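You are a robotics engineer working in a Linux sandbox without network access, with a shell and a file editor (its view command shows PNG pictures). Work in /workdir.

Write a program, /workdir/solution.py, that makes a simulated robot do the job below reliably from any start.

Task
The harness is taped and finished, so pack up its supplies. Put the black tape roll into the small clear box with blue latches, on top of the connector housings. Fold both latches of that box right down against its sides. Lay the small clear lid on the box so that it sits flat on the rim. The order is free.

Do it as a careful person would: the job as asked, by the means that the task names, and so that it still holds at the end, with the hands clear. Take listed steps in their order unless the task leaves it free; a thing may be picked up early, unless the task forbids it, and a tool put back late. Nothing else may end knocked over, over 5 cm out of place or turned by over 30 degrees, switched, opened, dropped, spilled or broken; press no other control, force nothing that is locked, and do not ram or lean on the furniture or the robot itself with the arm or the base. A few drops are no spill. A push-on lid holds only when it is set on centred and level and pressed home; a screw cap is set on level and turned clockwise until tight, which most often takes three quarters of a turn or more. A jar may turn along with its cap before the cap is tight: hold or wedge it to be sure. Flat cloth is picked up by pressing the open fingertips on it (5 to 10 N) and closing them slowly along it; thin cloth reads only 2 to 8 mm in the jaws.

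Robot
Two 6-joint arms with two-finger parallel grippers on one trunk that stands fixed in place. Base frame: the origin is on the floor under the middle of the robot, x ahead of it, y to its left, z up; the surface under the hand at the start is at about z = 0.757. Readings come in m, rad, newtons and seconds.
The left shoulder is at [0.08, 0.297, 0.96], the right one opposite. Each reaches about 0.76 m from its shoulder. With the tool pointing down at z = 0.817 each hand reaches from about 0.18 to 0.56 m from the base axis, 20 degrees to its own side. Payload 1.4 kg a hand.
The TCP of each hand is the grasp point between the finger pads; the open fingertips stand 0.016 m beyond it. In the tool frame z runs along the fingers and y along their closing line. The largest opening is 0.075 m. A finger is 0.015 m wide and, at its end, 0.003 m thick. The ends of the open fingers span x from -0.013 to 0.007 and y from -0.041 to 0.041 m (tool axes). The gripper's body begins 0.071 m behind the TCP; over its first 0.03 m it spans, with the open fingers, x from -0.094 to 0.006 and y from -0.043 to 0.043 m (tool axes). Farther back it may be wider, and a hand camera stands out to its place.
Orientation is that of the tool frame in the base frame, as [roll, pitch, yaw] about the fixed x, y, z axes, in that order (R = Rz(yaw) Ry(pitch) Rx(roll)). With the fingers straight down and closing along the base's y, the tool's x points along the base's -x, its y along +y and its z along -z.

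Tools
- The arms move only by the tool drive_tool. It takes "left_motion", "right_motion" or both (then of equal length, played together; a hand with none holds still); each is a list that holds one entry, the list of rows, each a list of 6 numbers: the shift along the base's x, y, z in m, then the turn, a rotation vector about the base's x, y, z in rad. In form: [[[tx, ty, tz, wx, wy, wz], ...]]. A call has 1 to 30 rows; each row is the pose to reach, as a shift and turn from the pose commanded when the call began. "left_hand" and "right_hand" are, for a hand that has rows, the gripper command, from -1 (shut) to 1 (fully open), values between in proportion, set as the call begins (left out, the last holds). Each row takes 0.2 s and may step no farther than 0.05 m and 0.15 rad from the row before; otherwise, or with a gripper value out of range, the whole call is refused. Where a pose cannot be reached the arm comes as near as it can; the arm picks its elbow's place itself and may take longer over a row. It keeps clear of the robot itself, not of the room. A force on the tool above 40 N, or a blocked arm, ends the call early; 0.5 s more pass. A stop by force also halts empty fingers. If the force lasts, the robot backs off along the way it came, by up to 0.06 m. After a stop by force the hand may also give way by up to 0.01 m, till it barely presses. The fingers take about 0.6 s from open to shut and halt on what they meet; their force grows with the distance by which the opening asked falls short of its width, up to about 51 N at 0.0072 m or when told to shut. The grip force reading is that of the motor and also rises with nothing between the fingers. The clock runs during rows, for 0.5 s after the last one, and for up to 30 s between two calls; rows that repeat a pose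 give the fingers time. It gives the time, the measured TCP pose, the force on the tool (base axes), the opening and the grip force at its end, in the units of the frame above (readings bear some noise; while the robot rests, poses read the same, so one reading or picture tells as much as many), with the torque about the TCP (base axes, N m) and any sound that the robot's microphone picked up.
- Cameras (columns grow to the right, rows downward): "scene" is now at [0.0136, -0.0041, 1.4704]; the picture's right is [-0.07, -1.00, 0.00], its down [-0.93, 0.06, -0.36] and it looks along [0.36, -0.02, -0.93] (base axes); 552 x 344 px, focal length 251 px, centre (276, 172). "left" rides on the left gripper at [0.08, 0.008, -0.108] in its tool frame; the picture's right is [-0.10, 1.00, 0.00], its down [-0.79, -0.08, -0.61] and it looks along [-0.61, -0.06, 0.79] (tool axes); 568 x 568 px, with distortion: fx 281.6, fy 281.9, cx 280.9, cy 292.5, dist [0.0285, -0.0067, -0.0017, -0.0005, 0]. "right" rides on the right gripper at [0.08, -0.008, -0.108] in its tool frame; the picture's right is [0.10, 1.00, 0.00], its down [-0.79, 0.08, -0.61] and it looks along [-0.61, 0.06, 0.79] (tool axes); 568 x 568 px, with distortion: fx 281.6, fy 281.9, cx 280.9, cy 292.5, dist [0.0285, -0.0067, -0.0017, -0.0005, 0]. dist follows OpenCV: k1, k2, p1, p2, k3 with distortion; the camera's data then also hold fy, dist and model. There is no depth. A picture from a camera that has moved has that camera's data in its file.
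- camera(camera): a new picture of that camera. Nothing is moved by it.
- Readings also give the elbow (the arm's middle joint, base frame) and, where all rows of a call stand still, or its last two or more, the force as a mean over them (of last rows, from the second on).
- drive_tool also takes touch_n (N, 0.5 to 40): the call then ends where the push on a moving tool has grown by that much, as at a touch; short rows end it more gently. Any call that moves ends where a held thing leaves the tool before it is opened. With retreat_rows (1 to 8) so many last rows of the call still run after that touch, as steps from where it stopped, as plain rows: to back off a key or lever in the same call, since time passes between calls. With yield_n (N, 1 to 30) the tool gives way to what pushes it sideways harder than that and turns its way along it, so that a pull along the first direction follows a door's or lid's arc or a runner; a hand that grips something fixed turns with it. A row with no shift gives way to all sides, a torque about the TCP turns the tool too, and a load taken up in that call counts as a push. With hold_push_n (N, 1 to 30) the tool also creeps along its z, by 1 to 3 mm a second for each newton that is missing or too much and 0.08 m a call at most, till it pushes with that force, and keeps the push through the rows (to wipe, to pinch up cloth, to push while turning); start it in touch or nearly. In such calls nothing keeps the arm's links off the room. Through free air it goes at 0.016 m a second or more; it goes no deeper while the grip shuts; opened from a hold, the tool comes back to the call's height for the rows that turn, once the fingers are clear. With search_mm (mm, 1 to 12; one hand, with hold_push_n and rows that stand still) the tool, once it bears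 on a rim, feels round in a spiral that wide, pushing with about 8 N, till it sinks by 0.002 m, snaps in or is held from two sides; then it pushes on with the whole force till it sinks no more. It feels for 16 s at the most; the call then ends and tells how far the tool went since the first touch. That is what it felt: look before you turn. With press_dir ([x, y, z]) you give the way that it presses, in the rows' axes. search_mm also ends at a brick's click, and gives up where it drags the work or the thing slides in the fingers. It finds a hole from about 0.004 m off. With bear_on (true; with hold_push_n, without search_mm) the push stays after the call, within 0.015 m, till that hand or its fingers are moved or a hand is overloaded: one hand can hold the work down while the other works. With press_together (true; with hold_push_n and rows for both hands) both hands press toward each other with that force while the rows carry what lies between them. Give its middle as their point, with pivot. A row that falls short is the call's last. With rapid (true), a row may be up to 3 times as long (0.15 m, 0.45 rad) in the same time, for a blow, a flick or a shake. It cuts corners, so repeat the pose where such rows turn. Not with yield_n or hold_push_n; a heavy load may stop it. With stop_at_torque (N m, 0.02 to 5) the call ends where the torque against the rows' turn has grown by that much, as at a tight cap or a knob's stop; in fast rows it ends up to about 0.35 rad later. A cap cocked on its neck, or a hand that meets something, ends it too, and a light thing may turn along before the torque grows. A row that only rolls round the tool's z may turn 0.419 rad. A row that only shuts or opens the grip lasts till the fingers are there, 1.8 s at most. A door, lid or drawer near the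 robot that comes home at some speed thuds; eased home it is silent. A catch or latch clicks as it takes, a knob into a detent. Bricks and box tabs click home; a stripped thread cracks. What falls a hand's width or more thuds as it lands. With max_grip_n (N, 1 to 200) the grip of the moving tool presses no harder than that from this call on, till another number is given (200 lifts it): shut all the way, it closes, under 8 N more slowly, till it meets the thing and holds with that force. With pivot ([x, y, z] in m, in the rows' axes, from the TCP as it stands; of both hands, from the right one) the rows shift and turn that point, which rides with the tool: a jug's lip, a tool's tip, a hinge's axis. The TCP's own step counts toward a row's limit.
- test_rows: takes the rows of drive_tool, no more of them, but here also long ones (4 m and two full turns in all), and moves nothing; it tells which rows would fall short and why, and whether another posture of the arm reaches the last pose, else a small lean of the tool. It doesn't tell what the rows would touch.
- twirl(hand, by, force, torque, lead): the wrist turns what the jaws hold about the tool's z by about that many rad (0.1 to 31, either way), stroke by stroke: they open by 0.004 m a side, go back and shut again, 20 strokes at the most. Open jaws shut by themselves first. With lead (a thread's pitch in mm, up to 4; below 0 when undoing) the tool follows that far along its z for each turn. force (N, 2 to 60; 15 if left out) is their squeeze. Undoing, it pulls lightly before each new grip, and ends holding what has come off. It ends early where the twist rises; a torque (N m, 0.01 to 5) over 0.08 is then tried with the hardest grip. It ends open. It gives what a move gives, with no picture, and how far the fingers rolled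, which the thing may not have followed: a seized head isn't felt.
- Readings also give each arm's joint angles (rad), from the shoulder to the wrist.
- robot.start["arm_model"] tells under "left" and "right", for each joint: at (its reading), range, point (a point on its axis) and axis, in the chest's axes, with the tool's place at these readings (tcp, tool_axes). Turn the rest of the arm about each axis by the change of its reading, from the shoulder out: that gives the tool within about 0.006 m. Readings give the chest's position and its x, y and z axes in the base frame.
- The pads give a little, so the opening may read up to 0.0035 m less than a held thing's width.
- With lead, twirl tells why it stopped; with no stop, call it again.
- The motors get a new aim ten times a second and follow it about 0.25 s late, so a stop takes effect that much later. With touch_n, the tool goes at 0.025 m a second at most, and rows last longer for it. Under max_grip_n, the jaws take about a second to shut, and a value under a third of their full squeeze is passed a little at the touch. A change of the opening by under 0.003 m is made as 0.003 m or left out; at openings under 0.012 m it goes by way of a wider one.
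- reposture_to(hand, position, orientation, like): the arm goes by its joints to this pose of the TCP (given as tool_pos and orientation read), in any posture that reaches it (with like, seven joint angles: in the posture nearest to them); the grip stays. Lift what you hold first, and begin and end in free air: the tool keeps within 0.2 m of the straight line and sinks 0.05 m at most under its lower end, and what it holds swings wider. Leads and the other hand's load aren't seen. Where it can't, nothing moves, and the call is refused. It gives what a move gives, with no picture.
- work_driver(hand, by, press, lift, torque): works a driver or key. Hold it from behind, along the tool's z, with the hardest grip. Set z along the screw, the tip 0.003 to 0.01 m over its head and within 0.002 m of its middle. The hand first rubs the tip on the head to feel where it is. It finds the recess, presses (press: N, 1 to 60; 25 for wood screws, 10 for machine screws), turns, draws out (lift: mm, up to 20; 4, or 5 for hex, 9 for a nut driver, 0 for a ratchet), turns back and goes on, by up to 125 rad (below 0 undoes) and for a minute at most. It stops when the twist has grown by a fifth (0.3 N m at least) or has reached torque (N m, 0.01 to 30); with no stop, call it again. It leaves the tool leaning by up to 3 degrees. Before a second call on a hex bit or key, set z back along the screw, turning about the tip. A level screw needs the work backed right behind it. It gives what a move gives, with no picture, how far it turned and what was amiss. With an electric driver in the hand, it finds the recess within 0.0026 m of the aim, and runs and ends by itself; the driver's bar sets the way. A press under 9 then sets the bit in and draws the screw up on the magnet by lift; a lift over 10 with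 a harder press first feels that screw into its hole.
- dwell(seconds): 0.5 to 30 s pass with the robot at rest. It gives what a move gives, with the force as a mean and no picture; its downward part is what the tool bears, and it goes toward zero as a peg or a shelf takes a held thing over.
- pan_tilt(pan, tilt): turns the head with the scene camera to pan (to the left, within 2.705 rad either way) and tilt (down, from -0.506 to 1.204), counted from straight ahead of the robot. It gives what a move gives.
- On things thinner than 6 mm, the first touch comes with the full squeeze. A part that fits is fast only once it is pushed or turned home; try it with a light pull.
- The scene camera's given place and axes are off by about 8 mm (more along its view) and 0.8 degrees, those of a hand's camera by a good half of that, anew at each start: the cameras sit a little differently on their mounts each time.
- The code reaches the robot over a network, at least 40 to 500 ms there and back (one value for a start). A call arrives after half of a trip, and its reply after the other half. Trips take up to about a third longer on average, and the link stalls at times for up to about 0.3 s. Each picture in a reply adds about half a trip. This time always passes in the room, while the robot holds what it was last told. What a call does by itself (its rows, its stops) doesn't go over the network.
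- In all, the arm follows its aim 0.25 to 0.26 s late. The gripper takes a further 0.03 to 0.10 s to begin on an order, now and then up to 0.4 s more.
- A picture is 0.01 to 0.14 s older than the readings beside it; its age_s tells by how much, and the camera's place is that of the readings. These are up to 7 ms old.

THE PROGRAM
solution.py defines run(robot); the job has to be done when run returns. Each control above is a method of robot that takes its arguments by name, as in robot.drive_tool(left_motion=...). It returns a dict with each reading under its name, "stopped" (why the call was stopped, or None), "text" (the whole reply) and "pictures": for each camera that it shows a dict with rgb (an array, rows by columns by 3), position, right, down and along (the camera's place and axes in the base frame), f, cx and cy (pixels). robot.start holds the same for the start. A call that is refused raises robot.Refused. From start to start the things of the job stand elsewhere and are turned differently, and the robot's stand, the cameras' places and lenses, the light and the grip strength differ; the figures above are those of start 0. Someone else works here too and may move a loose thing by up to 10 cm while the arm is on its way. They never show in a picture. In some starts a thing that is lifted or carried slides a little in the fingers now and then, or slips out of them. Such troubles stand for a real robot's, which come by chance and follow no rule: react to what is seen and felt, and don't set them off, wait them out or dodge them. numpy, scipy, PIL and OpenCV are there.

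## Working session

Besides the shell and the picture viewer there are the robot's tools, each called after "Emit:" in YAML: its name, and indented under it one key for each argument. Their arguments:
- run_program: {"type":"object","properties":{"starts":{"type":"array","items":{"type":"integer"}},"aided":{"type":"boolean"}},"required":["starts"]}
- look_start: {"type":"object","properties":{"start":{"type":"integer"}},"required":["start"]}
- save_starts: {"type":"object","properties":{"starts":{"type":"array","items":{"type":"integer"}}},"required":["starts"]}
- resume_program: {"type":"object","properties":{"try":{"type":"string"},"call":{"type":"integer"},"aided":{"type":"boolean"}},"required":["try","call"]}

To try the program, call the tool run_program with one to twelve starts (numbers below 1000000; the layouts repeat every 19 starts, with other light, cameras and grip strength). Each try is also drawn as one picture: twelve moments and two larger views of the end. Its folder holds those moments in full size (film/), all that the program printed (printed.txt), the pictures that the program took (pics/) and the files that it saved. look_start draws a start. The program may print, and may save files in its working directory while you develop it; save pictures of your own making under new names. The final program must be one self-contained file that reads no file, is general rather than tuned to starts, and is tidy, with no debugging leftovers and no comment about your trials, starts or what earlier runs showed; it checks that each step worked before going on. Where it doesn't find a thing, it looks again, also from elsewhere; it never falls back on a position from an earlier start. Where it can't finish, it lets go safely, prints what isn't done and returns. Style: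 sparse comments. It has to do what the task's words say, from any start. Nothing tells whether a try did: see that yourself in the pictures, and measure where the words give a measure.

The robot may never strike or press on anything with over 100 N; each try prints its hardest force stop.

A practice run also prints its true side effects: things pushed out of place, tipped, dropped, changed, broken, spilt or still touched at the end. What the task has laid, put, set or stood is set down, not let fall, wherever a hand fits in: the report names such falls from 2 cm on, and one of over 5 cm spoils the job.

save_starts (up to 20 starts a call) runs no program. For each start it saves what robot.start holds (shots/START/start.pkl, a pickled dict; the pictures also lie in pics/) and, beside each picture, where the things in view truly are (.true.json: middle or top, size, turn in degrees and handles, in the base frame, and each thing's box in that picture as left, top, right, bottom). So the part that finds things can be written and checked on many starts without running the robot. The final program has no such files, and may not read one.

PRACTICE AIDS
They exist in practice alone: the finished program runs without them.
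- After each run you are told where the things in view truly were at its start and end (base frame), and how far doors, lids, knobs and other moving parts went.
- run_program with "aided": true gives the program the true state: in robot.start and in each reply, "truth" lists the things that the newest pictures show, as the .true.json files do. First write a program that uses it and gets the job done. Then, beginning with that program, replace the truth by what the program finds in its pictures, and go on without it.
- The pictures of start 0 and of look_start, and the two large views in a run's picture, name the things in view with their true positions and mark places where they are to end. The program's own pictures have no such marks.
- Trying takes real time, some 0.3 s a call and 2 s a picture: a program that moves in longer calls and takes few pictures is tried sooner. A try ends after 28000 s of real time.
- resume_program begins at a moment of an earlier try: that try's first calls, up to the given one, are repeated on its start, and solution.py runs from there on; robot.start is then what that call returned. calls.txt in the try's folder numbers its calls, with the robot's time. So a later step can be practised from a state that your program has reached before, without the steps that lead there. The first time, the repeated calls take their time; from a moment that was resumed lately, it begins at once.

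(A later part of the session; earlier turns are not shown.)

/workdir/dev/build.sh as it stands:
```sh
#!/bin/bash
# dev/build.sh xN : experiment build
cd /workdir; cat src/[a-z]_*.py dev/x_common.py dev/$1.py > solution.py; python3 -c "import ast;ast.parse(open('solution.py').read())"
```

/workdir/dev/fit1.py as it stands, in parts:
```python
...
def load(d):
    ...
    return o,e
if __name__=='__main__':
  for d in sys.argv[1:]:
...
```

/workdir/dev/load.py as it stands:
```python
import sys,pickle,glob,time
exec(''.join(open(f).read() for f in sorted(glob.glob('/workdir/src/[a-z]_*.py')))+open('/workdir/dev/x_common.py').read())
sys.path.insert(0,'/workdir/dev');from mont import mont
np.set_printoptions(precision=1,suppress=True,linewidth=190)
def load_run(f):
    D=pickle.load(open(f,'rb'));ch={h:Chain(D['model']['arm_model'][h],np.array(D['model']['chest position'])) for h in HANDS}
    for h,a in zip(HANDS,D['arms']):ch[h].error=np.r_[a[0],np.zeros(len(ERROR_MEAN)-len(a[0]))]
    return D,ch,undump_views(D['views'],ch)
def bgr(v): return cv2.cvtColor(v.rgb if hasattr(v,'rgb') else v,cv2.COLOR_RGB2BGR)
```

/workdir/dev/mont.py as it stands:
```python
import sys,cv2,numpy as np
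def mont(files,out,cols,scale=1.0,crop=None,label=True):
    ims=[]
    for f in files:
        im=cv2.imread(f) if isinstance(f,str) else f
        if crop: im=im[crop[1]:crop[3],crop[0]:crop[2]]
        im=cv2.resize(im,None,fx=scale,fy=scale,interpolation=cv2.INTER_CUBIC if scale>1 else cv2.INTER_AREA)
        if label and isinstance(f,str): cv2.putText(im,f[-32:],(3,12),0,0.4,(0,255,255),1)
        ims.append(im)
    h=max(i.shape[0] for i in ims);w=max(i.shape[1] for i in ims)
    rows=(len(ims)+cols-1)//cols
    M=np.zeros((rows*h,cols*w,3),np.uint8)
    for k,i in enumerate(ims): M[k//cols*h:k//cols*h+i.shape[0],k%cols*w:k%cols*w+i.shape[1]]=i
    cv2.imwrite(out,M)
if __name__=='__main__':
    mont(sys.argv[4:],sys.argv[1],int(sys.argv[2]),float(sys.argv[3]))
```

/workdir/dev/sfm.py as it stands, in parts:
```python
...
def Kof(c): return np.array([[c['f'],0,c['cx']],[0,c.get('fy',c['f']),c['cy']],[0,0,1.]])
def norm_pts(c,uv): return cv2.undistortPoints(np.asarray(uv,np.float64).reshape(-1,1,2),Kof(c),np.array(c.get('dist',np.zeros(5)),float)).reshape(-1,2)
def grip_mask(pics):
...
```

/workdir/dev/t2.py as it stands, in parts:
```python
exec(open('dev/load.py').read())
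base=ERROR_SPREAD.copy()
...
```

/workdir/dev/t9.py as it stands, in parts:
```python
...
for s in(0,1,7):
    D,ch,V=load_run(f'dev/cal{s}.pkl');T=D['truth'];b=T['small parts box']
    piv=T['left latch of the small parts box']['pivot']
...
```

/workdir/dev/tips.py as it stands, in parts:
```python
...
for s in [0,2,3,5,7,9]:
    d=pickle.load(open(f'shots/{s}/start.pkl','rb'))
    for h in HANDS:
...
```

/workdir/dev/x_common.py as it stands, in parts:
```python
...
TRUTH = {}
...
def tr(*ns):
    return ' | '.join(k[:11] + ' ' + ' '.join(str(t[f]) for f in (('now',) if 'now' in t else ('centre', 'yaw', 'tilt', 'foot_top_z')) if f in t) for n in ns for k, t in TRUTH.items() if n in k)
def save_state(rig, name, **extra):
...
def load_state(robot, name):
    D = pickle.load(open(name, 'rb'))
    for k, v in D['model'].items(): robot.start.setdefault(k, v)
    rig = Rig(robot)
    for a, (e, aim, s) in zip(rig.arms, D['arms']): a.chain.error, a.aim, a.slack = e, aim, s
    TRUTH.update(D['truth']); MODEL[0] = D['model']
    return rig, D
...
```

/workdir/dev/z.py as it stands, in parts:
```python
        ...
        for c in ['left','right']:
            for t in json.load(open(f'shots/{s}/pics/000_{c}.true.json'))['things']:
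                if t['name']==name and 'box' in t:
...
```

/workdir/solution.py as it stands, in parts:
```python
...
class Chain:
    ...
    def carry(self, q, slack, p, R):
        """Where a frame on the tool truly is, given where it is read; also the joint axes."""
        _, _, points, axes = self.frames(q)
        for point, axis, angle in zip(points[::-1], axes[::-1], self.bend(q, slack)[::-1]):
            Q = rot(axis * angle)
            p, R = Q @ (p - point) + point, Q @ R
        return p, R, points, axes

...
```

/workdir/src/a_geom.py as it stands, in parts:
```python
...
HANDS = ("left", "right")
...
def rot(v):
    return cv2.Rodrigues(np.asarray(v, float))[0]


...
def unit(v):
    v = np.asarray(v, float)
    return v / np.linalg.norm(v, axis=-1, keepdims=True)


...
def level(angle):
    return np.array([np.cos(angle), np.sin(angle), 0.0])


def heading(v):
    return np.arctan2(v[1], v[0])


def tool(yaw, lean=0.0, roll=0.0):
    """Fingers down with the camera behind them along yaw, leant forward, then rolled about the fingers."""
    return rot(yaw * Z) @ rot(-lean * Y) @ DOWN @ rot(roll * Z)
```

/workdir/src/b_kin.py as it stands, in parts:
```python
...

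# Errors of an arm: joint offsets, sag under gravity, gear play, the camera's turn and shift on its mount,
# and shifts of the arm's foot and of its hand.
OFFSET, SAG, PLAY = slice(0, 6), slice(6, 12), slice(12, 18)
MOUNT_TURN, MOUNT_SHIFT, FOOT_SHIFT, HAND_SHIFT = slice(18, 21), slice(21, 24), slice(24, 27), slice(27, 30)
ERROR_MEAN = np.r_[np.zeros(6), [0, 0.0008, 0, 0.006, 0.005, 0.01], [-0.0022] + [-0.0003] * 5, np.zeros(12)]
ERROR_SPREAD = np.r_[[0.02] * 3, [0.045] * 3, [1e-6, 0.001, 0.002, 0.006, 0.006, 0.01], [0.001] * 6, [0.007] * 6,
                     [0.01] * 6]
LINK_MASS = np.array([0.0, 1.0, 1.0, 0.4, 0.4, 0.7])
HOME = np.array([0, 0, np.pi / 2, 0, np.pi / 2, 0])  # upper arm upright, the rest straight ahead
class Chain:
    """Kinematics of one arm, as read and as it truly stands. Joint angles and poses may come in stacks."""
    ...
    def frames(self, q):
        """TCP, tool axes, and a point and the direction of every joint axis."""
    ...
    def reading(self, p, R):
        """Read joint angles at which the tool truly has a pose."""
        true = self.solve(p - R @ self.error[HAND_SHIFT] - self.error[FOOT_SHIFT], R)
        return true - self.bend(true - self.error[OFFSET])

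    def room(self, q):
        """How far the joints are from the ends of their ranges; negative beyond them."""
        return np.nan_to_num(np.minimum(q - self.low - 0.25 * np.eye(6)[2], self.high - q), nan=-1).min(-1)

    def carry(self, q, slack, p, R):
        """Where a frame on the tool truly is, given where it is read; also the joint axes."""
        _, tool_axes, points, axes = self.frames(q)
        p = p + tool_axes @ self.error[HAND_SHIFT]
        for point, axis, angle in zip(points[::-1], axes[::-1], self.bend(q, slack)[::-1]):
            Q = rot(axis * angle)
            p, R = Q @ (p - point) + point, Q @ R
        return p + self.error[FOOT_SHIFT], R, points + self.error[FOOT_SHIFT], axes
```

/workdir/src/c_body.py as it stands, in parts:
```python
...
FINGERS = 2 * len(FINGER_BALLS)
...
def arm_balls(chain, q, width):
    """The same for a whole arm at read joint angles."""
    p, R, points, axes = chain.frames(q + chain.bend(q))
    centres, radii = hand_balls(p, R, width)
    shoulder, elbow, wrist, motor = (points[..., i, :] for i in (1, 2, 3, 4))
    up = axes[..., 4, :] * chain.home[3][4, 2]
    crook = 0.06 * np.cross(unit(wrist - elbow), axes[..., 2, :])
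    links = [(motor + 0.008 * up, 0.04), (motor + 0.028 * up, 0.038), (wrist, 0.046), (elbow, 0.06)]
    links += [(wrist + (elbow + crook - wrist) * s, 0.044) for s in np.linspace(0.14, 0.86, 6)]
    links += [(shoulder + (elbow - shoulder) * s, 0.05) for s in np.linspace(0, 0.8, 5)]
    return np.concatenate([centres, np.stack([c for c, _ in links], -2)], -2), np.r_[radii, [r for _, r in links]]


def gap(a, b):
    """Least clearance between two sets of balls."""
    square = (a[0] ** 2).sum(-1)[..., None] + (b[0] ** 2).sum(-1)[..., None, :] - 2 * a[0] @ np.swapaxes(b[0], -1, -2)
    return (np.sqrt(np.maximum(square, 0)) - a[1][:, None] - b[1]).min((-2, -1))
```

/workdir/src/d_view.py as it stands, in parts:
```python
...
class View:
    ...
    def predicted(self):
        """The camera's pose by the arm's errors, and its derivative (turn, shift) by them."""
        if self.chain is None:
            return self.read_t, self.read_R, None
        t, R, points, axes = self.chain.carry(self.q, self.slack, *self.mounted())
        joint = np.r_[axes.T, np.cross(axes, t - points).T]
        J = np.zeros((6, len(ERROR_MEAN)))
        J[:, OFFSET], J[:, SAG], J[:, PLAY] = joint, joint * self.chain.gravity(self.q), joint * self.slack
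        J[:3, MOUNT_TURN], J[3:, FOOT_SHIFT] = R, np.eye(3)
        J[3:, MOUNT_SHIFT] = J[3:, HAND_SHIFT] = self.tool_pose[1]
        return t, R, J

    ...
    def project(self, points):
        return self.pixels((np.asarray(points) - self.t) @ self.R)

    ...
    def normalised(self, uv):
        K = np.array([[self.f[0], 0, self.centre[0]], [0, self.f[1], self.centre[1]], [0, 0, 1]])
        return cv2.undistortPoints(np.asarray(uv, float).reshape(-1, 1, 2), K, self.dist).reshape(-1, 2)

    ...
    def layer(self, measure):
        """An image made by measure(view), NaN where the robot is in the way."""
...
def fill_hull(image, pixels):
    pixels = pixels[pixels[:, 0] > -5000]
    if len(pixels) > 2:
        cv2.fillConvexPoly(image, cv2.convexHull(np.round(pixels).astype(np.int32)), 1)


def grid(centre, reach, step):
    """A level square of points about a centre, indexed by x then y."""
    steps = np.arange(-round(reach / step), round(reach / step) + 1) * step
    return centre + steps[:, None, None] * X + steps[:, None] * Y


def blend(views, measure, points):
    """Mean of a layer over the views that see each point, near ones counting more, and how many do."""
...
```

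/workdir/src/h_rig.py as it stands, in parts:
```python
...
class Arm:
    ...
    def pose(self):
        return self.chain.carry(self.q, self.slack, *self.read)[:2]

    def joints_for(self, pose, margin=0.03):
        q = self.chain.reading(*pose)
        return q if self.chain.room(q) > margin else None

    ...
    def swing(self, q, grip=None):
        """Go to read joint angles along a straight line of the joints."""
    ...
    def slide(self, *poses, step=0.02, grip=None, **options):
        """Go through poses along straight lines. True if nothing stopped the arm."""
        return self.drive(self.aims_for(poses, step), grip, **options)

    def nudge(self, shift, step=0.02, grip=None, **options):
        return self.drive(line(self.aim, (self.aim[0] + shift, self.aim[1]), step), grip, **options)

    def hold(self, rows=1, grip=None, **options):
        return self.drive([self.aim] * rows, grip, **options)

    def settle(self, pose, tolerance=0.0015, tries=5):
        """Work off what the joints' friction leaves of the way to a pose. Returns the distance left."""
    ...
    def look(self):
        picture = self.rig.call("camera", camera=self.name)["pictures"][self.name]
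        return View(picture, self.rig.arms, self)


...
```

```bash
cd /workdir && python3 - <<'EOF'
s=open('src/b_kin.py').read()
a=s.index("# Errors of an arm");b=s.index("LINK_MASS =")
s=s[:a]+'''# Errors of an arm: joint offsets, sag under gravity, gear play, the camera's turn and shift on its mount,
# and the shift of the arm's foot.
OFFSET, SAG, PLAY = slice(0, 6), slice(6, 12), slice(12, 18)
MOUNT_TURN, MOUNT_SHIFT, FOOT_SHIFT = slice(18, 21), slice(21, 24), slice(24, 27)
ERROR_MEAN = np.r_[np.zeros(6), [0, 0.0008, 0, 0.006, 0.005, 0.01], [-0.0022] + [-0.0003] * 5, np.zeros(9)]
ERROR_SPREAD = np.r_[[0.012] * 3, [0.05] * 3, [1e-6, 0.001, 0.002, 0.006, 0.006, 0.01], [0.0015] * 6, [0.007] * 6,
                     [0.01] * 3]
'''+s[b:]
s=s.replace("p - R @ self.error[HAND_SHIFT] - self.error[FOOT_SHIFT]","p - self.error[FOOT_SHIFT]")
s=s.replace('''        _, tool_axes, points, axes = self.frames(q)
        p = p + tool_axes @ self.error[HAND_SHIFT]
''','''        _, _, points, axes = self.frames(q)
''')
open('src/b_kin.py','w').write(s)
s=open('src/d_view.py').read()
s=s.replace("        J[:3, MOUNT_TURN], J[3:, FOOT_SHIFT] = R, np.eye(3)\n        J[3:, MOUNT_SHIFT] = J[3:, HAND_SHIFT] = self.tool_pose[1]\n","        J[:3, MOUNT_TURN], J[3:, MOUNT_SHIFT], J[3:, FOOT_SHIFT] = R, self.tool_pose[1], np.eye(3)\n")
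open('src/d_view.py','w').write(s)
s=open('src/c_body.py').read()
s=s.replace('''    return np.concatenate([centres, np.stack([c for c, _ in links], -2)], -2), np.r_[radii, [r for _, r in links]]''','''    centres = np.concatenate([centres, np.stack([c for c, _ in links], -2)], -2)
    return centres + chain.error[FOOT_SHIFT], np.r_[radii, [r for _, r in links]]''')
open('src/c_body.py','w').write(s)
s=open('dev/x_common.py').read()
s=s.replace("a.chain.error, a.aim, a.slack = e, aim, s","a.chain.error, a.aim, a.slack = np.r_[e, np.zeros(len(ERROR_MEAN) - len(e))], aim, s")
open('dev/x_common.py','w').write(s)
EOF
cat > dev/t10.py <<'EOF'
exec(open('dev/load.py').read())
import json
def layout(s):
    st=pickle.load(open(f'shots/{s}/start.pkl','rb'));T={}
    for c in('scene','left','right'):
        for t in json.load(open(f'shots/{s}/pics/000_{c}.true.json'))['things']:T[t['name']]=t
    return {h:Chain(st['arm_model'][h],np.array(st['chest position'])) for h in HANDS},T
if __name__=='__main__':
  for s in range(19):
    ch,T=layout(s);b=T['small parts box'];c=np.r_[b['centre'][:2],b['foot_top_z'][0]];o=level(np.radians(b['yaw']))
    best=[]
    for assign in(1,-1):
        sets=[]
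        for h,sg in zip(HANDS,(assign,-assign)):
            out=o*sg;al=np.cross(Z,out);C=[]
            for flip in(1,-1):
                for lean in np.arange(-0.45,1.06,0.15):
                    for pos in(-0.025,0,0.025):
                        R=tool(heading(al*flip),lean);piv=c+0.064*out+0.049*Z+pos*al
                        tips=piv+np.array([[-0.018,0.045],[-0.018,0.01],[0.03,0.01],[0.012,-0.02],[-0.003,-0.018]])@[out,Z]
                        q=ch[h].reading(tips-R[:,2]*0.016,np.tile(R,(5,1,1)))
                        if ch[h].room(q).min()>0.05:C.append((flip,round(lean,2),pos,arm_balls(ch[h],q,0.0)))
            sets.append(C)
        for a in sets[0]:
            for b_ in sets[1]:
                A,B=a[3],b_[3];k=FINGERS
                g=min(gap((A[0][1,k:],A[1][k:]),(B[0][4,k:],B[1][k:])),gap((A[0][4,k:],A[1][k:]),(B[0][1,k:],B[1][k:])))
                best.append((min(g,0.02)-0.005*(abs(a[1])+abs(b_[1])),round(g*1000),assign,a[:3],b_[:3]))
        print(s,assign,len(sets[0]),len(sets[1]),end=' | ')
    print(' '.join(str(x) for x in max(best)[1:]).replace('np.float64','') if best else None)
EOF
python3 dev/t10.py
```

```text
0 1 25 0 | 0 -1 24 0 | None
1 1 55 2 | 1 -1 0 8 | 38 1 (-1, (-0.0), 0.025) (1, (1.05), -0.025)
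2 1 22 0 | 2 -1 20 0 | None
3 1 48 2 | 3 -1 0 11 | 38 1 (-1, (-0.0), 0) (1, (1.05), 0)
4 1 13 10 | 4 -1 23 14 | 21 -1 (-1, (-0.0), 0) (1, (0.6), -0.025)
5 1 16 0 | 5 -1 16 26 | 21 -1 (-1, (0.9), 0.025) (1, (0.45), 0.025)
6 1 14 0 | 6 -1 12 53 | 24 -1 (-1, (0.45), 0.025) (1, (-0.0), 0.025)
7 1 0 9 | 7 -1 0 15 | None
8 1 1 4 | 8 -1 0 13 | 35 1 (-1, (-0.45), 0.025) (1, (0.9), -0.025)
9 1 16 0 | 9 -1 18 21 | 23 -1 (-1, (0.75), 0.025) (1, (0.15), 0)
10 1 25 0 | 10 -1 25 23 | 24 -1 (-1, (-0.0), 0) (1, (1.05), -0.025)
11 1 25 0 | 11 -1 19 34 | 20 -1 (-1, (0.15), 0.025) (1, (-0.3), 0.025)
12 1 2 13 | 12 -1 22 14 | 27 -1 (-1, (-0.0), 0.025) (1, (0.9), -0.025)
13 1 21 0 | 13 -1 21 16 | 12 -1 (-1, (0.6), -0.025) (1, (1.05), -0.025)
14 1 15 0 | 14 -1 12 0 | None
15 1 19 0 | 15 -1 14 0 | None
16 1 20 0 | 16 -1 23 13 | 25 -1 (-1, (0.15), -0.025) (1, (1.05), -0.025)
17 1 21 0 | 17 -1 17 48 | 24 -1 (-1, (0.45), 0.025) (1, (-0.0), 0.025)
18 1 9 13 | 18 -1 13 24 | 21 -1 (-1, (0.6), 0.025) (1, (-0.0), 0)
```

```bash
cd /workdir && cat > dev/x3.py <<'EOF'


def block_gap(balls, blocks):
    centres, radii = balls
    least = np.inf
    for middle, yaw, half in blocks:
        d = np.abs((centres - middle) @ rot(yaw * Z)) - half
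        least = np.minimum(least, (np.linalg.norm(np.maximum(d, 0), axis=-1) + np.minimum(d.max(-1), 0) - radii).min(-1))
    return least


def plan(chains, c, yaw, side, folder, holder):
    out = level(yaw) * side; al = np.cross(Z, out)
    walls = [(c + s * 0.0563 * out + 0.0275 * Z, yaw, [0.0013, 0.075, 0.0275]) for s in (1, -1)] + [(c + s * 0.0737 * al + 0.0275 * Z, yaw, [0.0575, 0.0013, 0.0275]) for s in (1, -1)]
    latches = [(c + s * 0.061 * out + 0.06 * Z, yaw, [0.006, 0.042, 0.014]) for s in (1, -1)]
    table = [(c - 0.1 * Z, 0, [2, 2, 0.1])]
    H = []
    for k, s in ((2, 1), (3, -1)):
        for flip in (1, -1):
            for lean in np.arange(-0.3, 1.06, 0.15):
                for pos in (-0.025, 0, 0.025):
                    R = tool(heading(out * flip), lean); p = c + s * 0.0737 * al + pos * out + 0.033 * Z - 0.016 * R[:, 2]
                    q = chains[holder].reading(p, R)
                    if not chains[holder].room(q) > 0.06: continue
                    g = block_gap(arm_balls(chains[holder], q, 0.03), table + latches + walls[:k] + walls[k + 1:])
                    if g > 0.005: H.append((p, R, arm_balls(chains[holder], q, 0.003), (s, flip, lean, pos, g)))
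    F = []
    for flip in (1, -1):
        for lean in np.arange(-0.3, 0.8, 0.15):
            for pos in (-0.02, 0, 0.02):
                R = tool(heading(al * flip), lean); piv = c + 0.064 * out + 0.049 * Z + pos * al
                tips = piv + np.array([[-0.02, 0.045], [-0.02, 0.01], [0.035, 0.01], [0.012, -0.03], [-0.003, -0.018]]) @ [out, Z]
                q = chains[folder].reading(tips - R[:, 2] * 0.016, np.tile(R, (5, 1, 1)))
                if chains[folder].room(q).min() > 0.05: F.append((piv, R, arm_balls(chains[folder], q, 0.0), (flip, lean, pos)))
    best = max(((min(gap(f[2], h[2]).min(), 0.03) - 0.01 * abs(f[3][1]) - 0.2 * abs(f[3][2]), i, j) for i, f in enumerate(F) for j, h in enumerate(H)))
    f, h = F[best[1]], H[best[2]]
    print(len(F), len(H), gap(f[2], h[2]), f[3], h[3])
    return f[:2], h[:2], out


def run(robot):
    rig, D = load_state(robot, '/workdir/dev/cal0.pkl')
    L, Rt = rig.left, rig.right
    c, yaw = np.array([0.461 - 0.0017, 0.145 - 0.0049, 0.755]), np.radians(-126) - 0.014
    (piv, R), (g, Rg), out = plan({a.name: a.chain for a in rig.arms}, c, yaw, -1, 'left', 'right')
    Rt.swing(Rt.joints_for((g + 0.09 * Z - 0.02 * Rg[:, 2], Rg)), -0.2)
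    Rt.slide((g + 0.035 * Z, Rg)); print(Rt.settle((g + 0.035 * Z, Rg))); Rt.slide((g, Rg), step=0.01); print(Rt.settle((g, Rg)))
    Rt.hold(6, -1, max_grip_n=30); Rt.look(); print('held', Rt.width, Rt.force, tr('parts box'))
    P = lambda u, w: (piv + 0.001 * (u * out + w * Z) - 0.016 * R[:, 2], R)
    L.swing(L.joints_for(P(-20, 120)), -1); L.slide(P(-20, 40)); L.settle(P(-20, 40)); L.slide(P(-20, 11), step=0.01); print(L.settle(P(-20, 11)))
    g0 = Rt.pose[0]
    def rep(u, w):
        L.look(); d = (L.pose[0] + 0.016 * R[:, 2] - piv) * 1000; T = TRUTH; b = T['small parts box']
        print('cmd %d %d tip %.1f %.1f F %.1f %.1f | holder %.1f %.1f F %.1f %.1f | latch %s box %s %s %s' % (u, w, d @ out, d[2], L.force @ out, L.force[2], (Rt.pose[0] - g0) @ out * 1e3, (Rt.pose[0] - g0)[2] * 1e3, Rt.force @ out, Rt.force[2], T['left latch of the small parts box']['now'], b['centre'], b['yaw'], b['tilt']))
    last = (-20, 11)
    for u, w in [(-10, 11), (-3, 11), (4, 11), (11, 11), (18, 11), (25, 11), (32, 11), (40, 11), (30, 35), (11, 35), (11, 10), (11, 2), (11, -6), (11, -14), (11, -22), (11, -30), (4, -30), (-3, -30), (-10, -30), (20, -25), (20, 40)]:
        L.nudge(0.001 * ((u - last[0]) * out + (w - last[1]) * Z), step=0.004 if w < 30 else 0.01); last = (u, w)
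        if (u, w) == (11, 35): L.settle(P(u, w))
        rep(u, w)
    Rt.hold(4, -0.2); Rt.nudge(0.08 * Z); Rt.look(); print(tr('parts box'))
EOF
dev/build.sh x3; cat > dev/t11.py <<'EOF'
exec(open('dev/load.py').read());exec(open('dev/x3.py').read())
D,ch,V=load_run('dev/cal0.pkl')
plan(ch,np.array([0.461 - 0.0017, 0.145 - 0.0049, 0.755]), np.radians(-126) - 0.014,-1,'left','right')
plan(ch,np.array([0.461 - 0.0017, 0.145 - 0.0049, 0.755]), np.radians(-126) - 0.014,1,'left','right')
EOF
python3 dev/t11.py
```

```text
17 13 [0.  0.  0.1 0.1 0. ] (-1, np.float64(0.75), 0.02) (-1, 1, np.float64(0.8999999999999999), 0.025, np.float64(0.009704672796712985))
19 13 [0. 0. 0. 0. 0.] (1, np.float64(0.75), -0.02) (1, -1, np.float64(0.8999999999999999), -0.025, np.float64(0.009704672796712985))
```

```bash
cd /workdir && sed -i 's/print(len(F), len(H), gap(f\[2\], h\[2\]), f\[3\], h\[3\])/print(len(F), len(H), gap(f[2], h[2]) * 1000, np.array(f[3]) * 100, np.array(h[3]) * 100)/' dev/x3.py && python3 dev/t11.py && dev/build.sh x3
```

```text
17 13 [49.1 36.5 70.7 53.  45. ] [-100.   75.    2.] [-100.   100.    90.     2.5    1. ]
19 13 [41.4 36.8 35.3 36.7 34.1] [100.  75.  -2.] [ 100.  -100.    90.    -2.5    1. ]
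```

Emit:
resume_program:
  try: "008_start0"
  call: 65
  aided: true

```text
start 0: the program ran to its end; ended at 210 s after 77 calls; force stops 0; side effects: none; picture: runs/012_start0/film.png
truly, at the start (base frame, m): left latch of the small parts box middle [0.498, 0.196, 0.821], turned to 180.0 degrees (shut 0.0, open 180.0); right latch of the small parts box middle [0.424, 0.094, 0.821], turned to 180.0 degrees (shut 0.0, open 180.0); insulating tape middle [0.48, -0.212, 0.766], turned 19.0 degrees; small parts box middle [0.461, 0.145, 0.785], turned -126.0 degrees; small box lid middle [0.388, -0.03, 0.767], turned 120.0 degrees; small box rim top [0.461, 0.145, 0.812], turned -126.0 degrees; connector housing middle [0.423, 0.172, 0.766], turned 141.0 degrees; connector housing middle [0.406, 0.147, 0.766], turned 162.0 degrees; connector housing middle [0.441, 0.197, 0.766], turned -125.0 degrees; connector housing middle [0.448, 0.154, 0.766], turned -107.0 degrees; connector housing middle [0.43, 0.13, 0.766], turned -27.0 degrees; connector housing middle [0.466, 0.179, 0.766], turned 123.0 degrees; connector housing middle [0.473, 0.136, 0.766], turned -126.0 degrees; connector housing middle [0.455, 0.112, 0.766], turned -17.0 degrees; connector housing middle [0.491, 0.161, 0.766], turned 32.0 degrees; small black harness plug middle [0.504, 0.304, 0.76], turned 137.0 degrees
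truly, at the end (base frame, m): left latch of the small parts box middle [0.509, 0.206, 0.821], turned to 178.9 degrees (shut 0.0, open 180.0); right latch of the small parts box middle [0.433, 0.105, 0.821], turned to 180.0 degrees (shut 0.0, open 180.0); insulating tape middle [0.48, -0.212, 0.766], turned 19.0 degrees; small parts box middle [0.471, 0.155, 0.785], turned -127.0 degrees; small box lid middle [0.388, -0.03, 0.767], turned 120.0 degrees; small box rim top [0.471, 0.155, 0.812], turned -127.0 degrees; connector housing middle [0.503, 0.134, 0.771], turned -105.0 degrees; 6-way harness connector middle [0.53, 0.22, 0.762], turned -129.0 degrees; connector housing middle [0.476, 0.193, 0.766], turned 121.0 degrees; connector housing middle [0.454, 0.216, 0.766], turned -127.0 degrees; connector housing middle [0.522, 0.156, 0.766], turned -30.0 degrees; connector housing middle [0.486, 0.111, 0.766], turned -157.0 degrees; black-sleeved harness branch middle [0.528, 0.269, 0.759]; connector housing middle [0.501, 0.174, 0.766], turned 34.0 degrees; connector housing middle [0.458, 0.172, 0.766], turned -113.0 degrees; connector housing middle [0.435, 0.194, 0.766], turned 138.0 degrees
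truly, parts that move: left latch of the small parts box turns from 0 (shut) to 180 (open) degrees: 180 at the start, 178.9 to 180 on the way, 178.9 at the end; right latch of the small parts box turns from 0 (shut) to 180 (open) degrees: 180 at the start, 180 to 180 on the way, 180 at the end; tester power switch turns from -22 (shut) to 22 (open) degrees: -22 at the start, -22 to -22 on the way, -22 at the end; test button slides from 0 (shut) to 4 (open) mm: -0 at the start, -0 to -0 on the way, -0 at the end
[0.464, 0.149, 0.79] -125.0 5 [0.757, 0.824]
0.0007486947599047027
cmd -10 11 tip -9.7 14.7 F 0.4 -1.7 | holder 0.1 -0.0 F 0.0 1.2 | latch 180.0 box [0.464, 0.149, 0.79] -125.0 5
cmd -3 11 tip -8.4 16.1 F -3.7 1.3 | holder 0.0 0.0 F 1.3 0.4 | latch 180.0 box [0.464, 0.149, 0.79] -125.0 5
cmd 4 11 tip -6.7 15.7 F -5.5 1.5 | holder 0.1 0.1 F 3.7 0.0 | latch 180.0 box [0.464, 0.149, 0.79] -126.0 5
cmd 11 11 tip -4.7 15.7 F -6.2 0.6 | holder 0.5 0.4 F 2.4 0.1 | latch 180.0 box [0.465, 0.15, 0.791] -127.0 5
cmd 18 11 tip -1.9 16.3 F -6.1 2.0 | holder 1.3 1.2 F 2.2 -1.3 | latch 179.9 box [0.467, 0.151, 0.791] -127.0 5
cmd 25 11 tip 0.8 16.3 F -8.4 1.3 | holder 1.7 0.8 F 1.5 0.1 | latch 179.9 box [0.469, 0.152, 0.791] -128.0 6
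cmd 32 11 tip 3.3 16.7 F -7.3 2.7 | holder 2.5 1.7 F 2.0 -1.2 | latch 179.8 box [0.471, 0.153, 0.792] -129.0 6
cmd 40 11 tip 5.9 16.7 F -9.3 2.0 | holder 3.6 2.8 F 2.2 -0.8 | latch 179.8 box [0.472, 0.154, 0.792] -130.0 6
cmd 30 35 tip 7.5 24.1 F -1.0 -5.0 | holder 7.4 5.5 F 1.6 -1.6 | latch 179.7 box [0.47, 0.16, 0.794] -128.0 7
cmd 11 35 tip 9.7 32.9 F -2.3 -3.8 | holder 7.3 5.0 F 0.9 -0.1 | latch 179.6 box [0.471, 0.158, 0.794] -128.0 7
cmd 11 10 tip 13.0 36.1 F -3.0 3.7 | holder 8.5 6.2 F 1.3 0.0 | latch 179.5 box [0.475, 0.157, 0.795] -129.0 8
cmd 11 2 tip 13.1 33.8 F -4.3 5.7 | holder 7.9 5.7 F 2.7 -0.4 | latch 179.5 box [0.475, 0.156, 0.794] -130.0 8
cmd 11 -6 tip 13.0 32.0 F -4.3 8.8 | holder 6.9 5.2 F 2.2 -2.3 | latch 179.4 box [0.477, 0.155, 0.793] -130.0 8
cmd 11 -14 tip 12.7 29.4 F -5.3 9.6 | holder 6.1 4.6 F 3.0 -1.7 | latch 179.3 box [0.479, 0.153, 0.793] -131.0 7
cmd 11 -22 tip 11.7 23.3 F -6.8 9.8 | holder 5.9 4.5 F 2.9 -0.9 | latch 179.3 box [0.479, 0.153, 0.793] -131.0 7
cmd 11 -30 tip 11.1 18.4 F -4.4 12.3 | holder 5.3 4.0 F 3.1 -1.3 | latch 179.2 box [0.48, 0.153, 0.793] -132.0 7
cmd 4 -30 tip 10.0 16.5 F -3.0 7.3 | holder 5.2 3.9 F 1.9 -0.9 | latch 179.2 box [0.48, 0.153, 0.793] -132.0 7
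cmd -3 -30 tip 9.2 13.8 F -2.3 5.6 | holder 6.1 4.5 F 3.7 -0.9 | latch 179.1 box [0.48, 0.153, 0.794] -131.0 7
cmd -10 -30 tip 5.7 6.7 F -2.0 3.8 | holder 6.4 4.8 F 1.5 -0.6 | latch 179.1 box [0.48, 0.152, 0.794] -131.0 8
cmd 20 -25 tip 6.5 6.4 F -9.4 5.3 | holder 6.4 5.0 F 2.1 -1.2 | latch 179.0 box [0.48, 0.153, 0.794] -131.0 8
cmd 20 40 tip 29.2 54.3 F -0.9 -2.1 | holder 6.9 5.4 F 1.0 0.2 | latch 178.9 box [0.472, 0.155, 0.794] -127.0 8
left latch  178.9 | right latch 180.0 | small parts [0.471, 0.155, 0.785] -127.0 0 [0.757, 0.812]
```

```bash
cd /workdir && head -12 runs/012_start0/printed.txt | cut -c1-250; ls runs/012_start0/pics | grep png | tr '\n' ' '; ls runs/012_start0/film; f=($(ls runs/012_start0/pics/*.png | grep -v /000_)); python3 dev/mont.py dev/a.png 3 1 ${f[0]} ${f[1]} ${f[4]} ${f[8]} ${f[12]} ${f[16]}
```

```text
17 13 [49.0572 36.5456 70.7416 53.0403 44.9564] [-100.   75.    2.] [-100.      100.       90.        2.5       0.9705]
0.002976460378345485
0.0016038396979067015
held 0.0025 [1.4 1.2 0.9] left latch  180.0 | right latch 180.0 | small parts [0.464, 0.149, 0.79] -125.0 5 [0.757, 0.824]
0.0007486947599047027
cmd -10 11 tip -9.7 14.7 F 0.4 -1.7 | holder 0.1 -0.0 F 0.0 1.2 | latch 180.0 box [0.464, 0.149, 0.79] -125.0 5
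cmd -3 11 tip -8.4 16.1 F -3.7 1.3 | holder 0.0 0.0 F 1.3 0.4 | latch 180.0 box [0.464, 0.149, 0.79] -125.0 5
cmd 4 11 tip -6.7 15.7 F -5.5 1.5 | holder 0.1 0.1 F 3.7 0.0 | latch 180.0 box [0.464, 0.149, 0.79] -126.0 5
cmd 11 11 tip -4.7 15.7 F -6.2 0.6 | holder 0.5 0.4 F 2.4 0.1 | latch 180.0 box [0.465, 0.15, 0.791] -127.0 5
cmd 18 11 tip -1.9 16.3 F -6.1 2.0 | holder 1.3 1.2 F 2.2 -1.3 | latch 179.9 box [0.467, 0.151, 0.791] -127.0 5
cmd 25 11 tip 0.8 16.3 F -8.4 1.3 | holder 1.7 0.8 F 1.5 0.1 | latch 179.9 box [0.469, 0.152, 0.791] -128.0 6
cmd 32 11 tip 3.3 16.7 F -7.3 2.7 | holder 2.5 1.7 F 2.0 -1.2 | latch 179.8 box [0.471, 0.153, 0.792] -129.0 6
104_right.png 119_left.png 121_left.png 123_left.png 126_left.png 128_left.png 130_left.png 132_left.png 134_left.png 136_left.png 144_left.png 146_left.png 149_left.png 151_left.png 153_left.png 155_left.png 157_left.png 160_left.png 162_left.png 164_left.png 166_left.png 168_left.png 172_right.png 00_119s.png
01_125s.png
02_132s.png
03_139s.png
04_148s.png
05_157s.png
06_167s.png
07_176s.png
08_185s.png
09_196s.png
10_207s.png
11_210s.png
```

View /workdir/dev/a.png

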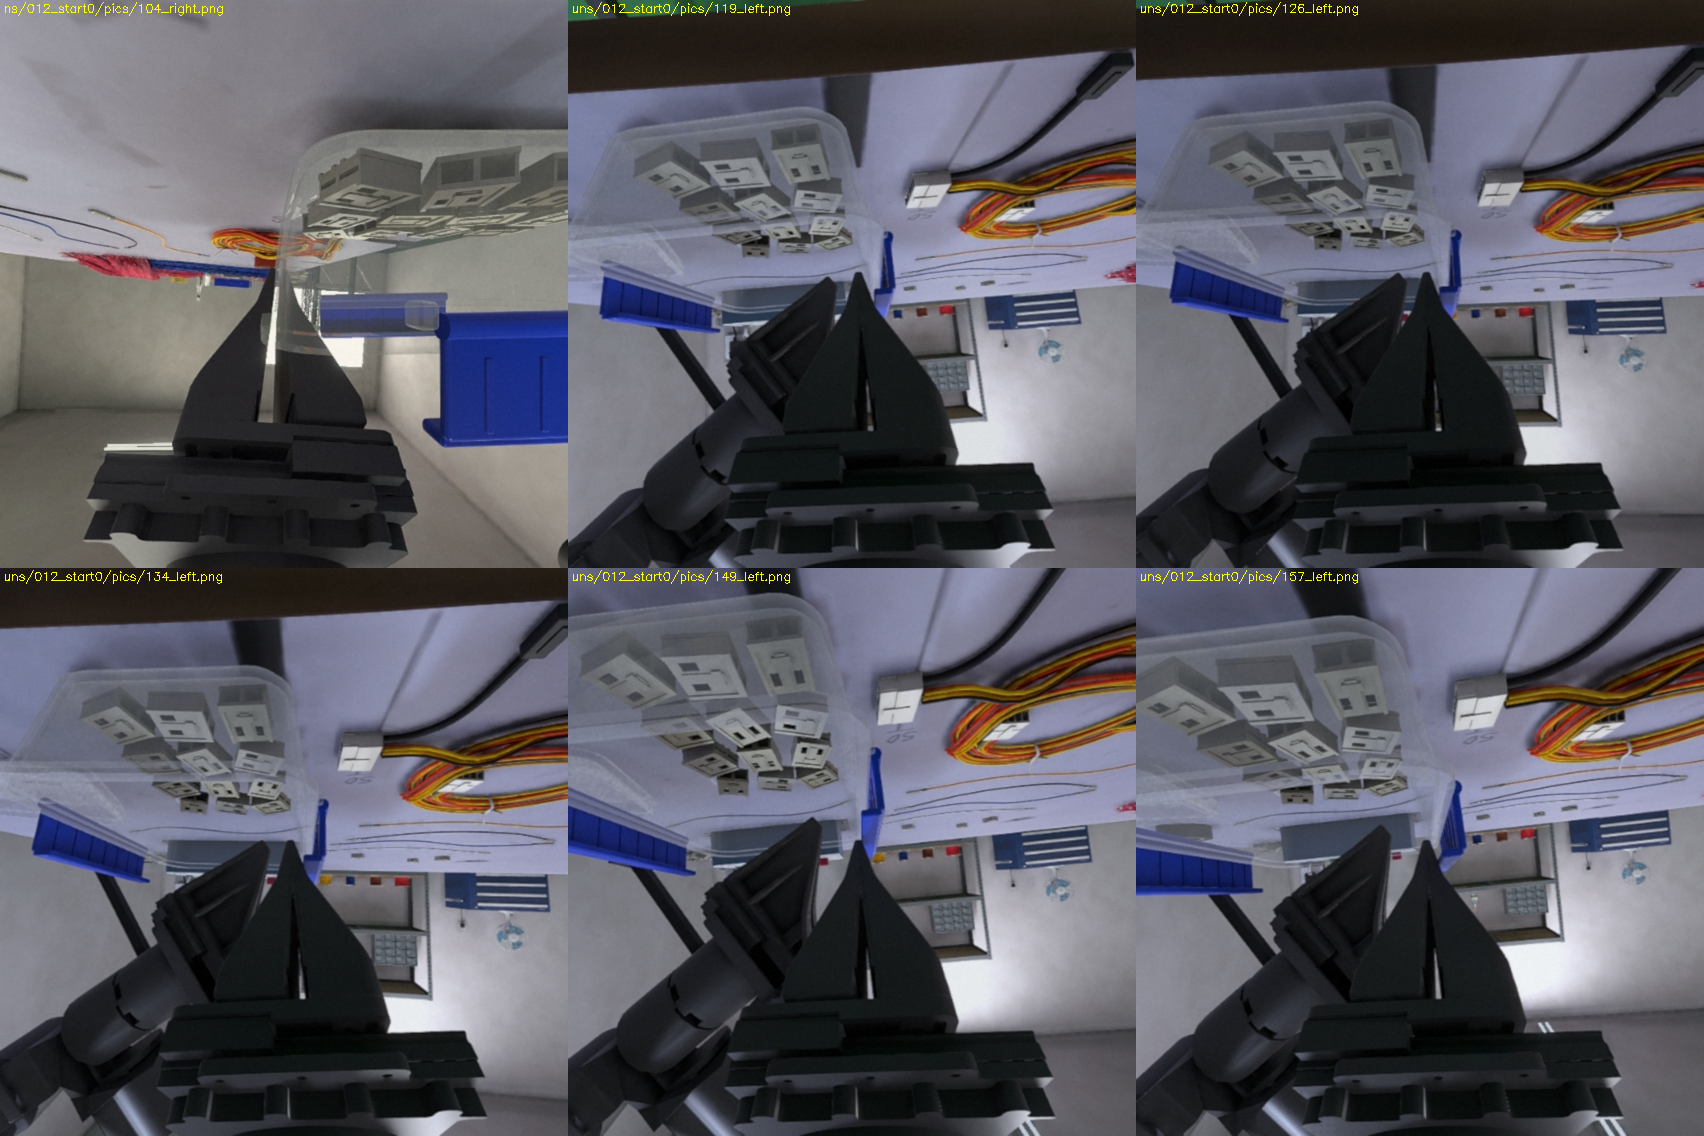

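```bash
cd /workdir && cat > src/f_box.py <<'EOF'


# ---------------------------------------------------------------- finding the box

WORK_AREA = np.array([0.5, 0.0, 0.757])
BOX_HALF = np.array([0.0575, 0.075])  # across the latches and along them, at the rim
BOX_HEIGHT, BOX_WALL, BOX_DRAFT = 0.055, 0.0025, 0.085
HINGE_OUT, HINGE_UP, LATCH_HALF = 0.064, 0.049, 0.0418
LATCH_SECTION = np.array([[3, -1.5], [-1.5, -1.5], [-8, 24], [-7.5, 25.5], [1.6, 24.5]]) / 1000  # upright: out, up
BLUE = 0.14


def table_colour(view):
    if "white" not in view.cache:
        free = view.free()
        uv = np.round(view.project(grid(WORK_AREA, 0.3, 0.008))).reshape(-1, 2).astype(int)
        u, v = uv[((uv >= 0) & (uv < free.shape[::-1])).all(1)].T
        colours = view.rgb[v, u][free[v, u]].astype(float)
        colours = colours[(colours[:, 1] < 1.25 * colours[:, [0, 2]].min(1)) & (colours[:, 2] < 1.7 * colours[:, 0])]
        colours = colours if len(colours) > 20 else np.full((1, 3), 140.0)
        view.cache["white"] = np.median(colours[colours.sum(1) >= np.percentile(colours.sum(1), 40)], axis=0)
    return view.cache["white"]


def blueness(view):
    c = view.rgb / table_colour(view)
    return np.clip((c[..., 2] - c[..., :2].max(-1)) / np.maximum(c[..., 2] + 0.1, 0.7), 0, 0.4)


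def level_crossings(image, value):
    """Sub-pixel points at which an image passes a value."""
    points = []
    for a, b, step in ((image[:-1], image[1:], [0, 1]), (image[:, :-1], image[:, 1:], [1, 0])):
        rows, cols = np.nonzero((a - value) * (b - value) < 0)
        share = (value - a[rows, cols]) / (b[rows, cols] - a[rows, cols])
        points.append(np.c_[cols, rows] + share[:, None] * step)
    return np.concatenate(points)


def outside_hull(view, corners, xy):
    """Distance in pixels from image points to the outline of a convex body, negative inside."""
    local = (corners - view.t) @ view.R
    flat = local[:, :2] / np.maximum(local[:, 2:], 0.02)
    hull = flat[cv2.convexHull(flat.astype(np.float32), returnPoints=False).ravel()]
    edges = np.roll(hull, -1, 0) - hull
    normals = unit(np.c_[edges[:, 1], -edges[:, 0]])
    return (xy @ normals.T - (hull * normals).sum(1)).max(1) * view.f[0]


def best_match(image, pattern, step, turns):
    """Score, offset from the image's middle and turn at which pattern(x, y) fits best."""
    flat = grid(np.zeros(3), 0.11, step)
    best = (-np.inf,)
    for turn in turns:
        local = flat @ rot(turn * Z)
        scores = np.min([cv2.filter2D(image.astype(np.float32), -1, kernel.astype(np.float32),
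                                      borderType=cv2.BORDER_CONSTANT)
                         for kernel in pattern(local[..., 0], local[..., 1])], axis=0)
        cell = np.unravel_index(scores.argmax(), scores.shape)
        best = max(best, (scores[cell], *((np.array(cell) - len(image) // 2) * step), turn))
    return best[0], np.array([best[1], best[2], 0]), best[3]


class Box:
    """The box: the middle of its foot, its turn and size, and how far each latch is folded from upright."""

    def __init__(self, centre, yaw, scale=1.0, folded=(0.0, 0.0)):
        self.centre, self.yaw, self.scale, self.folded = centre, yaw, scale, np.array(folded, float)

    def out(self, side):
        return level(self.yaw + side * np.pi)

    def hinge(self, side):
        return self.centre + self.scale * (HINGE_OUT * self.out(side) + HINGE_UP * Z)

    def latch(self, side):
        out = self.out(side)
        along = np.cross(Z, out)
        section = LATCH_SECTION @ [out, Z] @ rot(self.folded[side] * along).T
        return self.hinge(side) + self.scale * np.r_[section + LATCH_HALF * along, section - LATCH_HALF * along]

    def agreement(self, views, side):
        """How well a latch's outline covers blue and nothing else, and how many of its pixels are seen."""
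        score = seen = 0
        for view in views:
            blue = view.layer(blueness)
            mask = np.zeros(blue.shape, np.uint8)
            fill_hull(mask, view.project(self.latch(side)))
            values = blue[mask > 0]
            values = values[np.isfinite(values)]
            score, seen = score + np.clip(values / BLUE - 1, -1, 1).sum(), seen + len(values)
        return score, seen

    def refined(self, views, spread, gates=(30, 12, 5, 3)):
        """The box fitted to the blue outlines. spread: how far x, y, z, turn, size and the two folds may be off."""
        def box(x):
            return Box(x[:3], x[3], x[4], x[5:])

        def misses(x, outlines):
            latches = [box(x).latch(side) for side in (0, 1)]
            return [np.minimum(*[outside_hull(view, latch, xy) for latch in latches]) for view, xy in outlines]

        x = prior = np.r_[self.centre, self.yaw, self.scale, self.folded]
        spread = np.array(spread)
        outlines = [(view, level_crossings(view.layer(blueness), BLUE)) for view in views]
        outlines = [(view, view.normalised(uv[::2])) for view, uv in outlines if len(uv)]
        for gate in gates:
            near = [(view, xy[np.abs(miss) < gate]) for (view, xy), miss in zip(outlines, misses(x, outlines))]
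            near = [(view, xy) for view, xy in near if len(xy) > 8]

            def residuals(x):
                miss = np.concatenate([np.zeros(0)] + misses(x, near)) / (gate / 5)
                return np.r_[0.3 * miss / (1 + miss ** 2) ** 0.25, (x - prior) / spread]

            x = optimize.least_squares(residuals, x, x_scale=spread, max_nfev=10).x
        return box(x)


def spot_box(views, table):
    """Rough place of the box with its latches upright, or None."""
    def latches(x, y):
        for side in (-1, 1):
            bar = (np.abs(x - 0.062 * side) < 0.005) & (np.abs(y) < 0.04)
            around = (np.abs(x - 0.062 * side) < 0.045) & (np.abs(y) < 0.065) & ~bar
            yield bar / bar.sum() - around / around.sum()

    middle = np.r_[WORK_AREA[:2], table]
    blue, count = blend(views, blueness, grid(middle + 0.064 * Z, 0.36, 0.003))
    score, offset, yaw = best_match(blue, latches, 0.003, np.arange(0, np.pi, 0.06))
    return Box(middle + offset, yaw) if score > 0.06 else None


def table_height(points):
    """Height of the lowest crowded layer among the surveyed points of the work area."""
    z = points[np.abs(points - WORK_AREA).max(1) < 0.3, 2]
    levels = WORK_AREA[2] + np.arange(-0.035, 0.035, 0.0005)
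    crowd = np.exp(-0.5 * ((z - levels[:, None]) / 0.0015) ** 2).sum(1)
    peaks = (crowd > 0.25 * crowd.max()) & (crowd == ndimage.maximum_filter1d(crowd, 9))
    return levels[peaks.argmax()] - 0.001
EOF
cat > dev/t12.py <<'EOF'
exec(open('dev/load.py').read())
for s in sys.argv[1:]:
    D,ch,V=load_run(f'dev/cal{s}.pkl');b=D['truth']['small parts box'];S=V[-1];V=V[:-1]
    t=time.time();c=spot_box([S],0.757);print(s,'truth',np.array(b['centre'])*1000,b['yaw']%180,'scene',c.centre*1000,np.degrees(c.yaw),time.time()-t)
    z=table_height(D['pts']);t=time.time();c=spot_box(V,z);print('  spot',c.centre*1000,np.degrees(c.yaw),time.time()-t)
    t=time.time();c=c.refined(V,[0.01,0.01,0.003,0.1,0.03,0.1,0.1]);print('  fit',c.centre*1000,np.degrees(c.yaw),c.scale,np.degrees(c.folded),c.agreement(V,0),c.agreement(V,1),time.time()-t)
EOF
export OMP_NUM_THREADS=1 OPENBLAS_NUM_THREADS=1; python3 dev/t12.py 0 1 7
```

```text
0 truth [461. 145. 785.] 54.0 scene [455. 138. 757.] 55.00394833255903 0.24564886093139648
  spot [458.  141.  753.5] 55.00394833255903 0.9483091831207275
  fit [459.3 140.2 754.5] 53.21982602766836 1.0023058296927243 [-1.5  0.3] (np.float32(17440.611), 24578) (np.float32(39733.043), 46459) 0.6004891395568848
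1 truth [495. 202. 789.] 161.0 scene [479. 207. 757.] 161.57409822689215 0.24376749992370605
  spot [476. 198. 765.] 161.57409822689215 0.9554495811462402
  fit [477.6 199.5 764.2] 161.54016765972253 1.0030053211828045 [ 0.7 -3.8] (np.float32(32835.457), 40258) (np.float32(13344.73), 20366) 0.5425534248352051
7 truth [582. -33. 783.] 143.0 scene [587. -42. 757.] 140.9476176021825 0.2464005947113037
  spot [578. -24. 750.] 140.9476176021825 0.9666991233825684
  fit [579.5 -22.2 749.2] 144.2175395335464 1.003999547188362 [-0.2 -3.3] (np.float32(33547.83), 39822) (np.float32(18274.482), 25896) 0.5692346096038818
```

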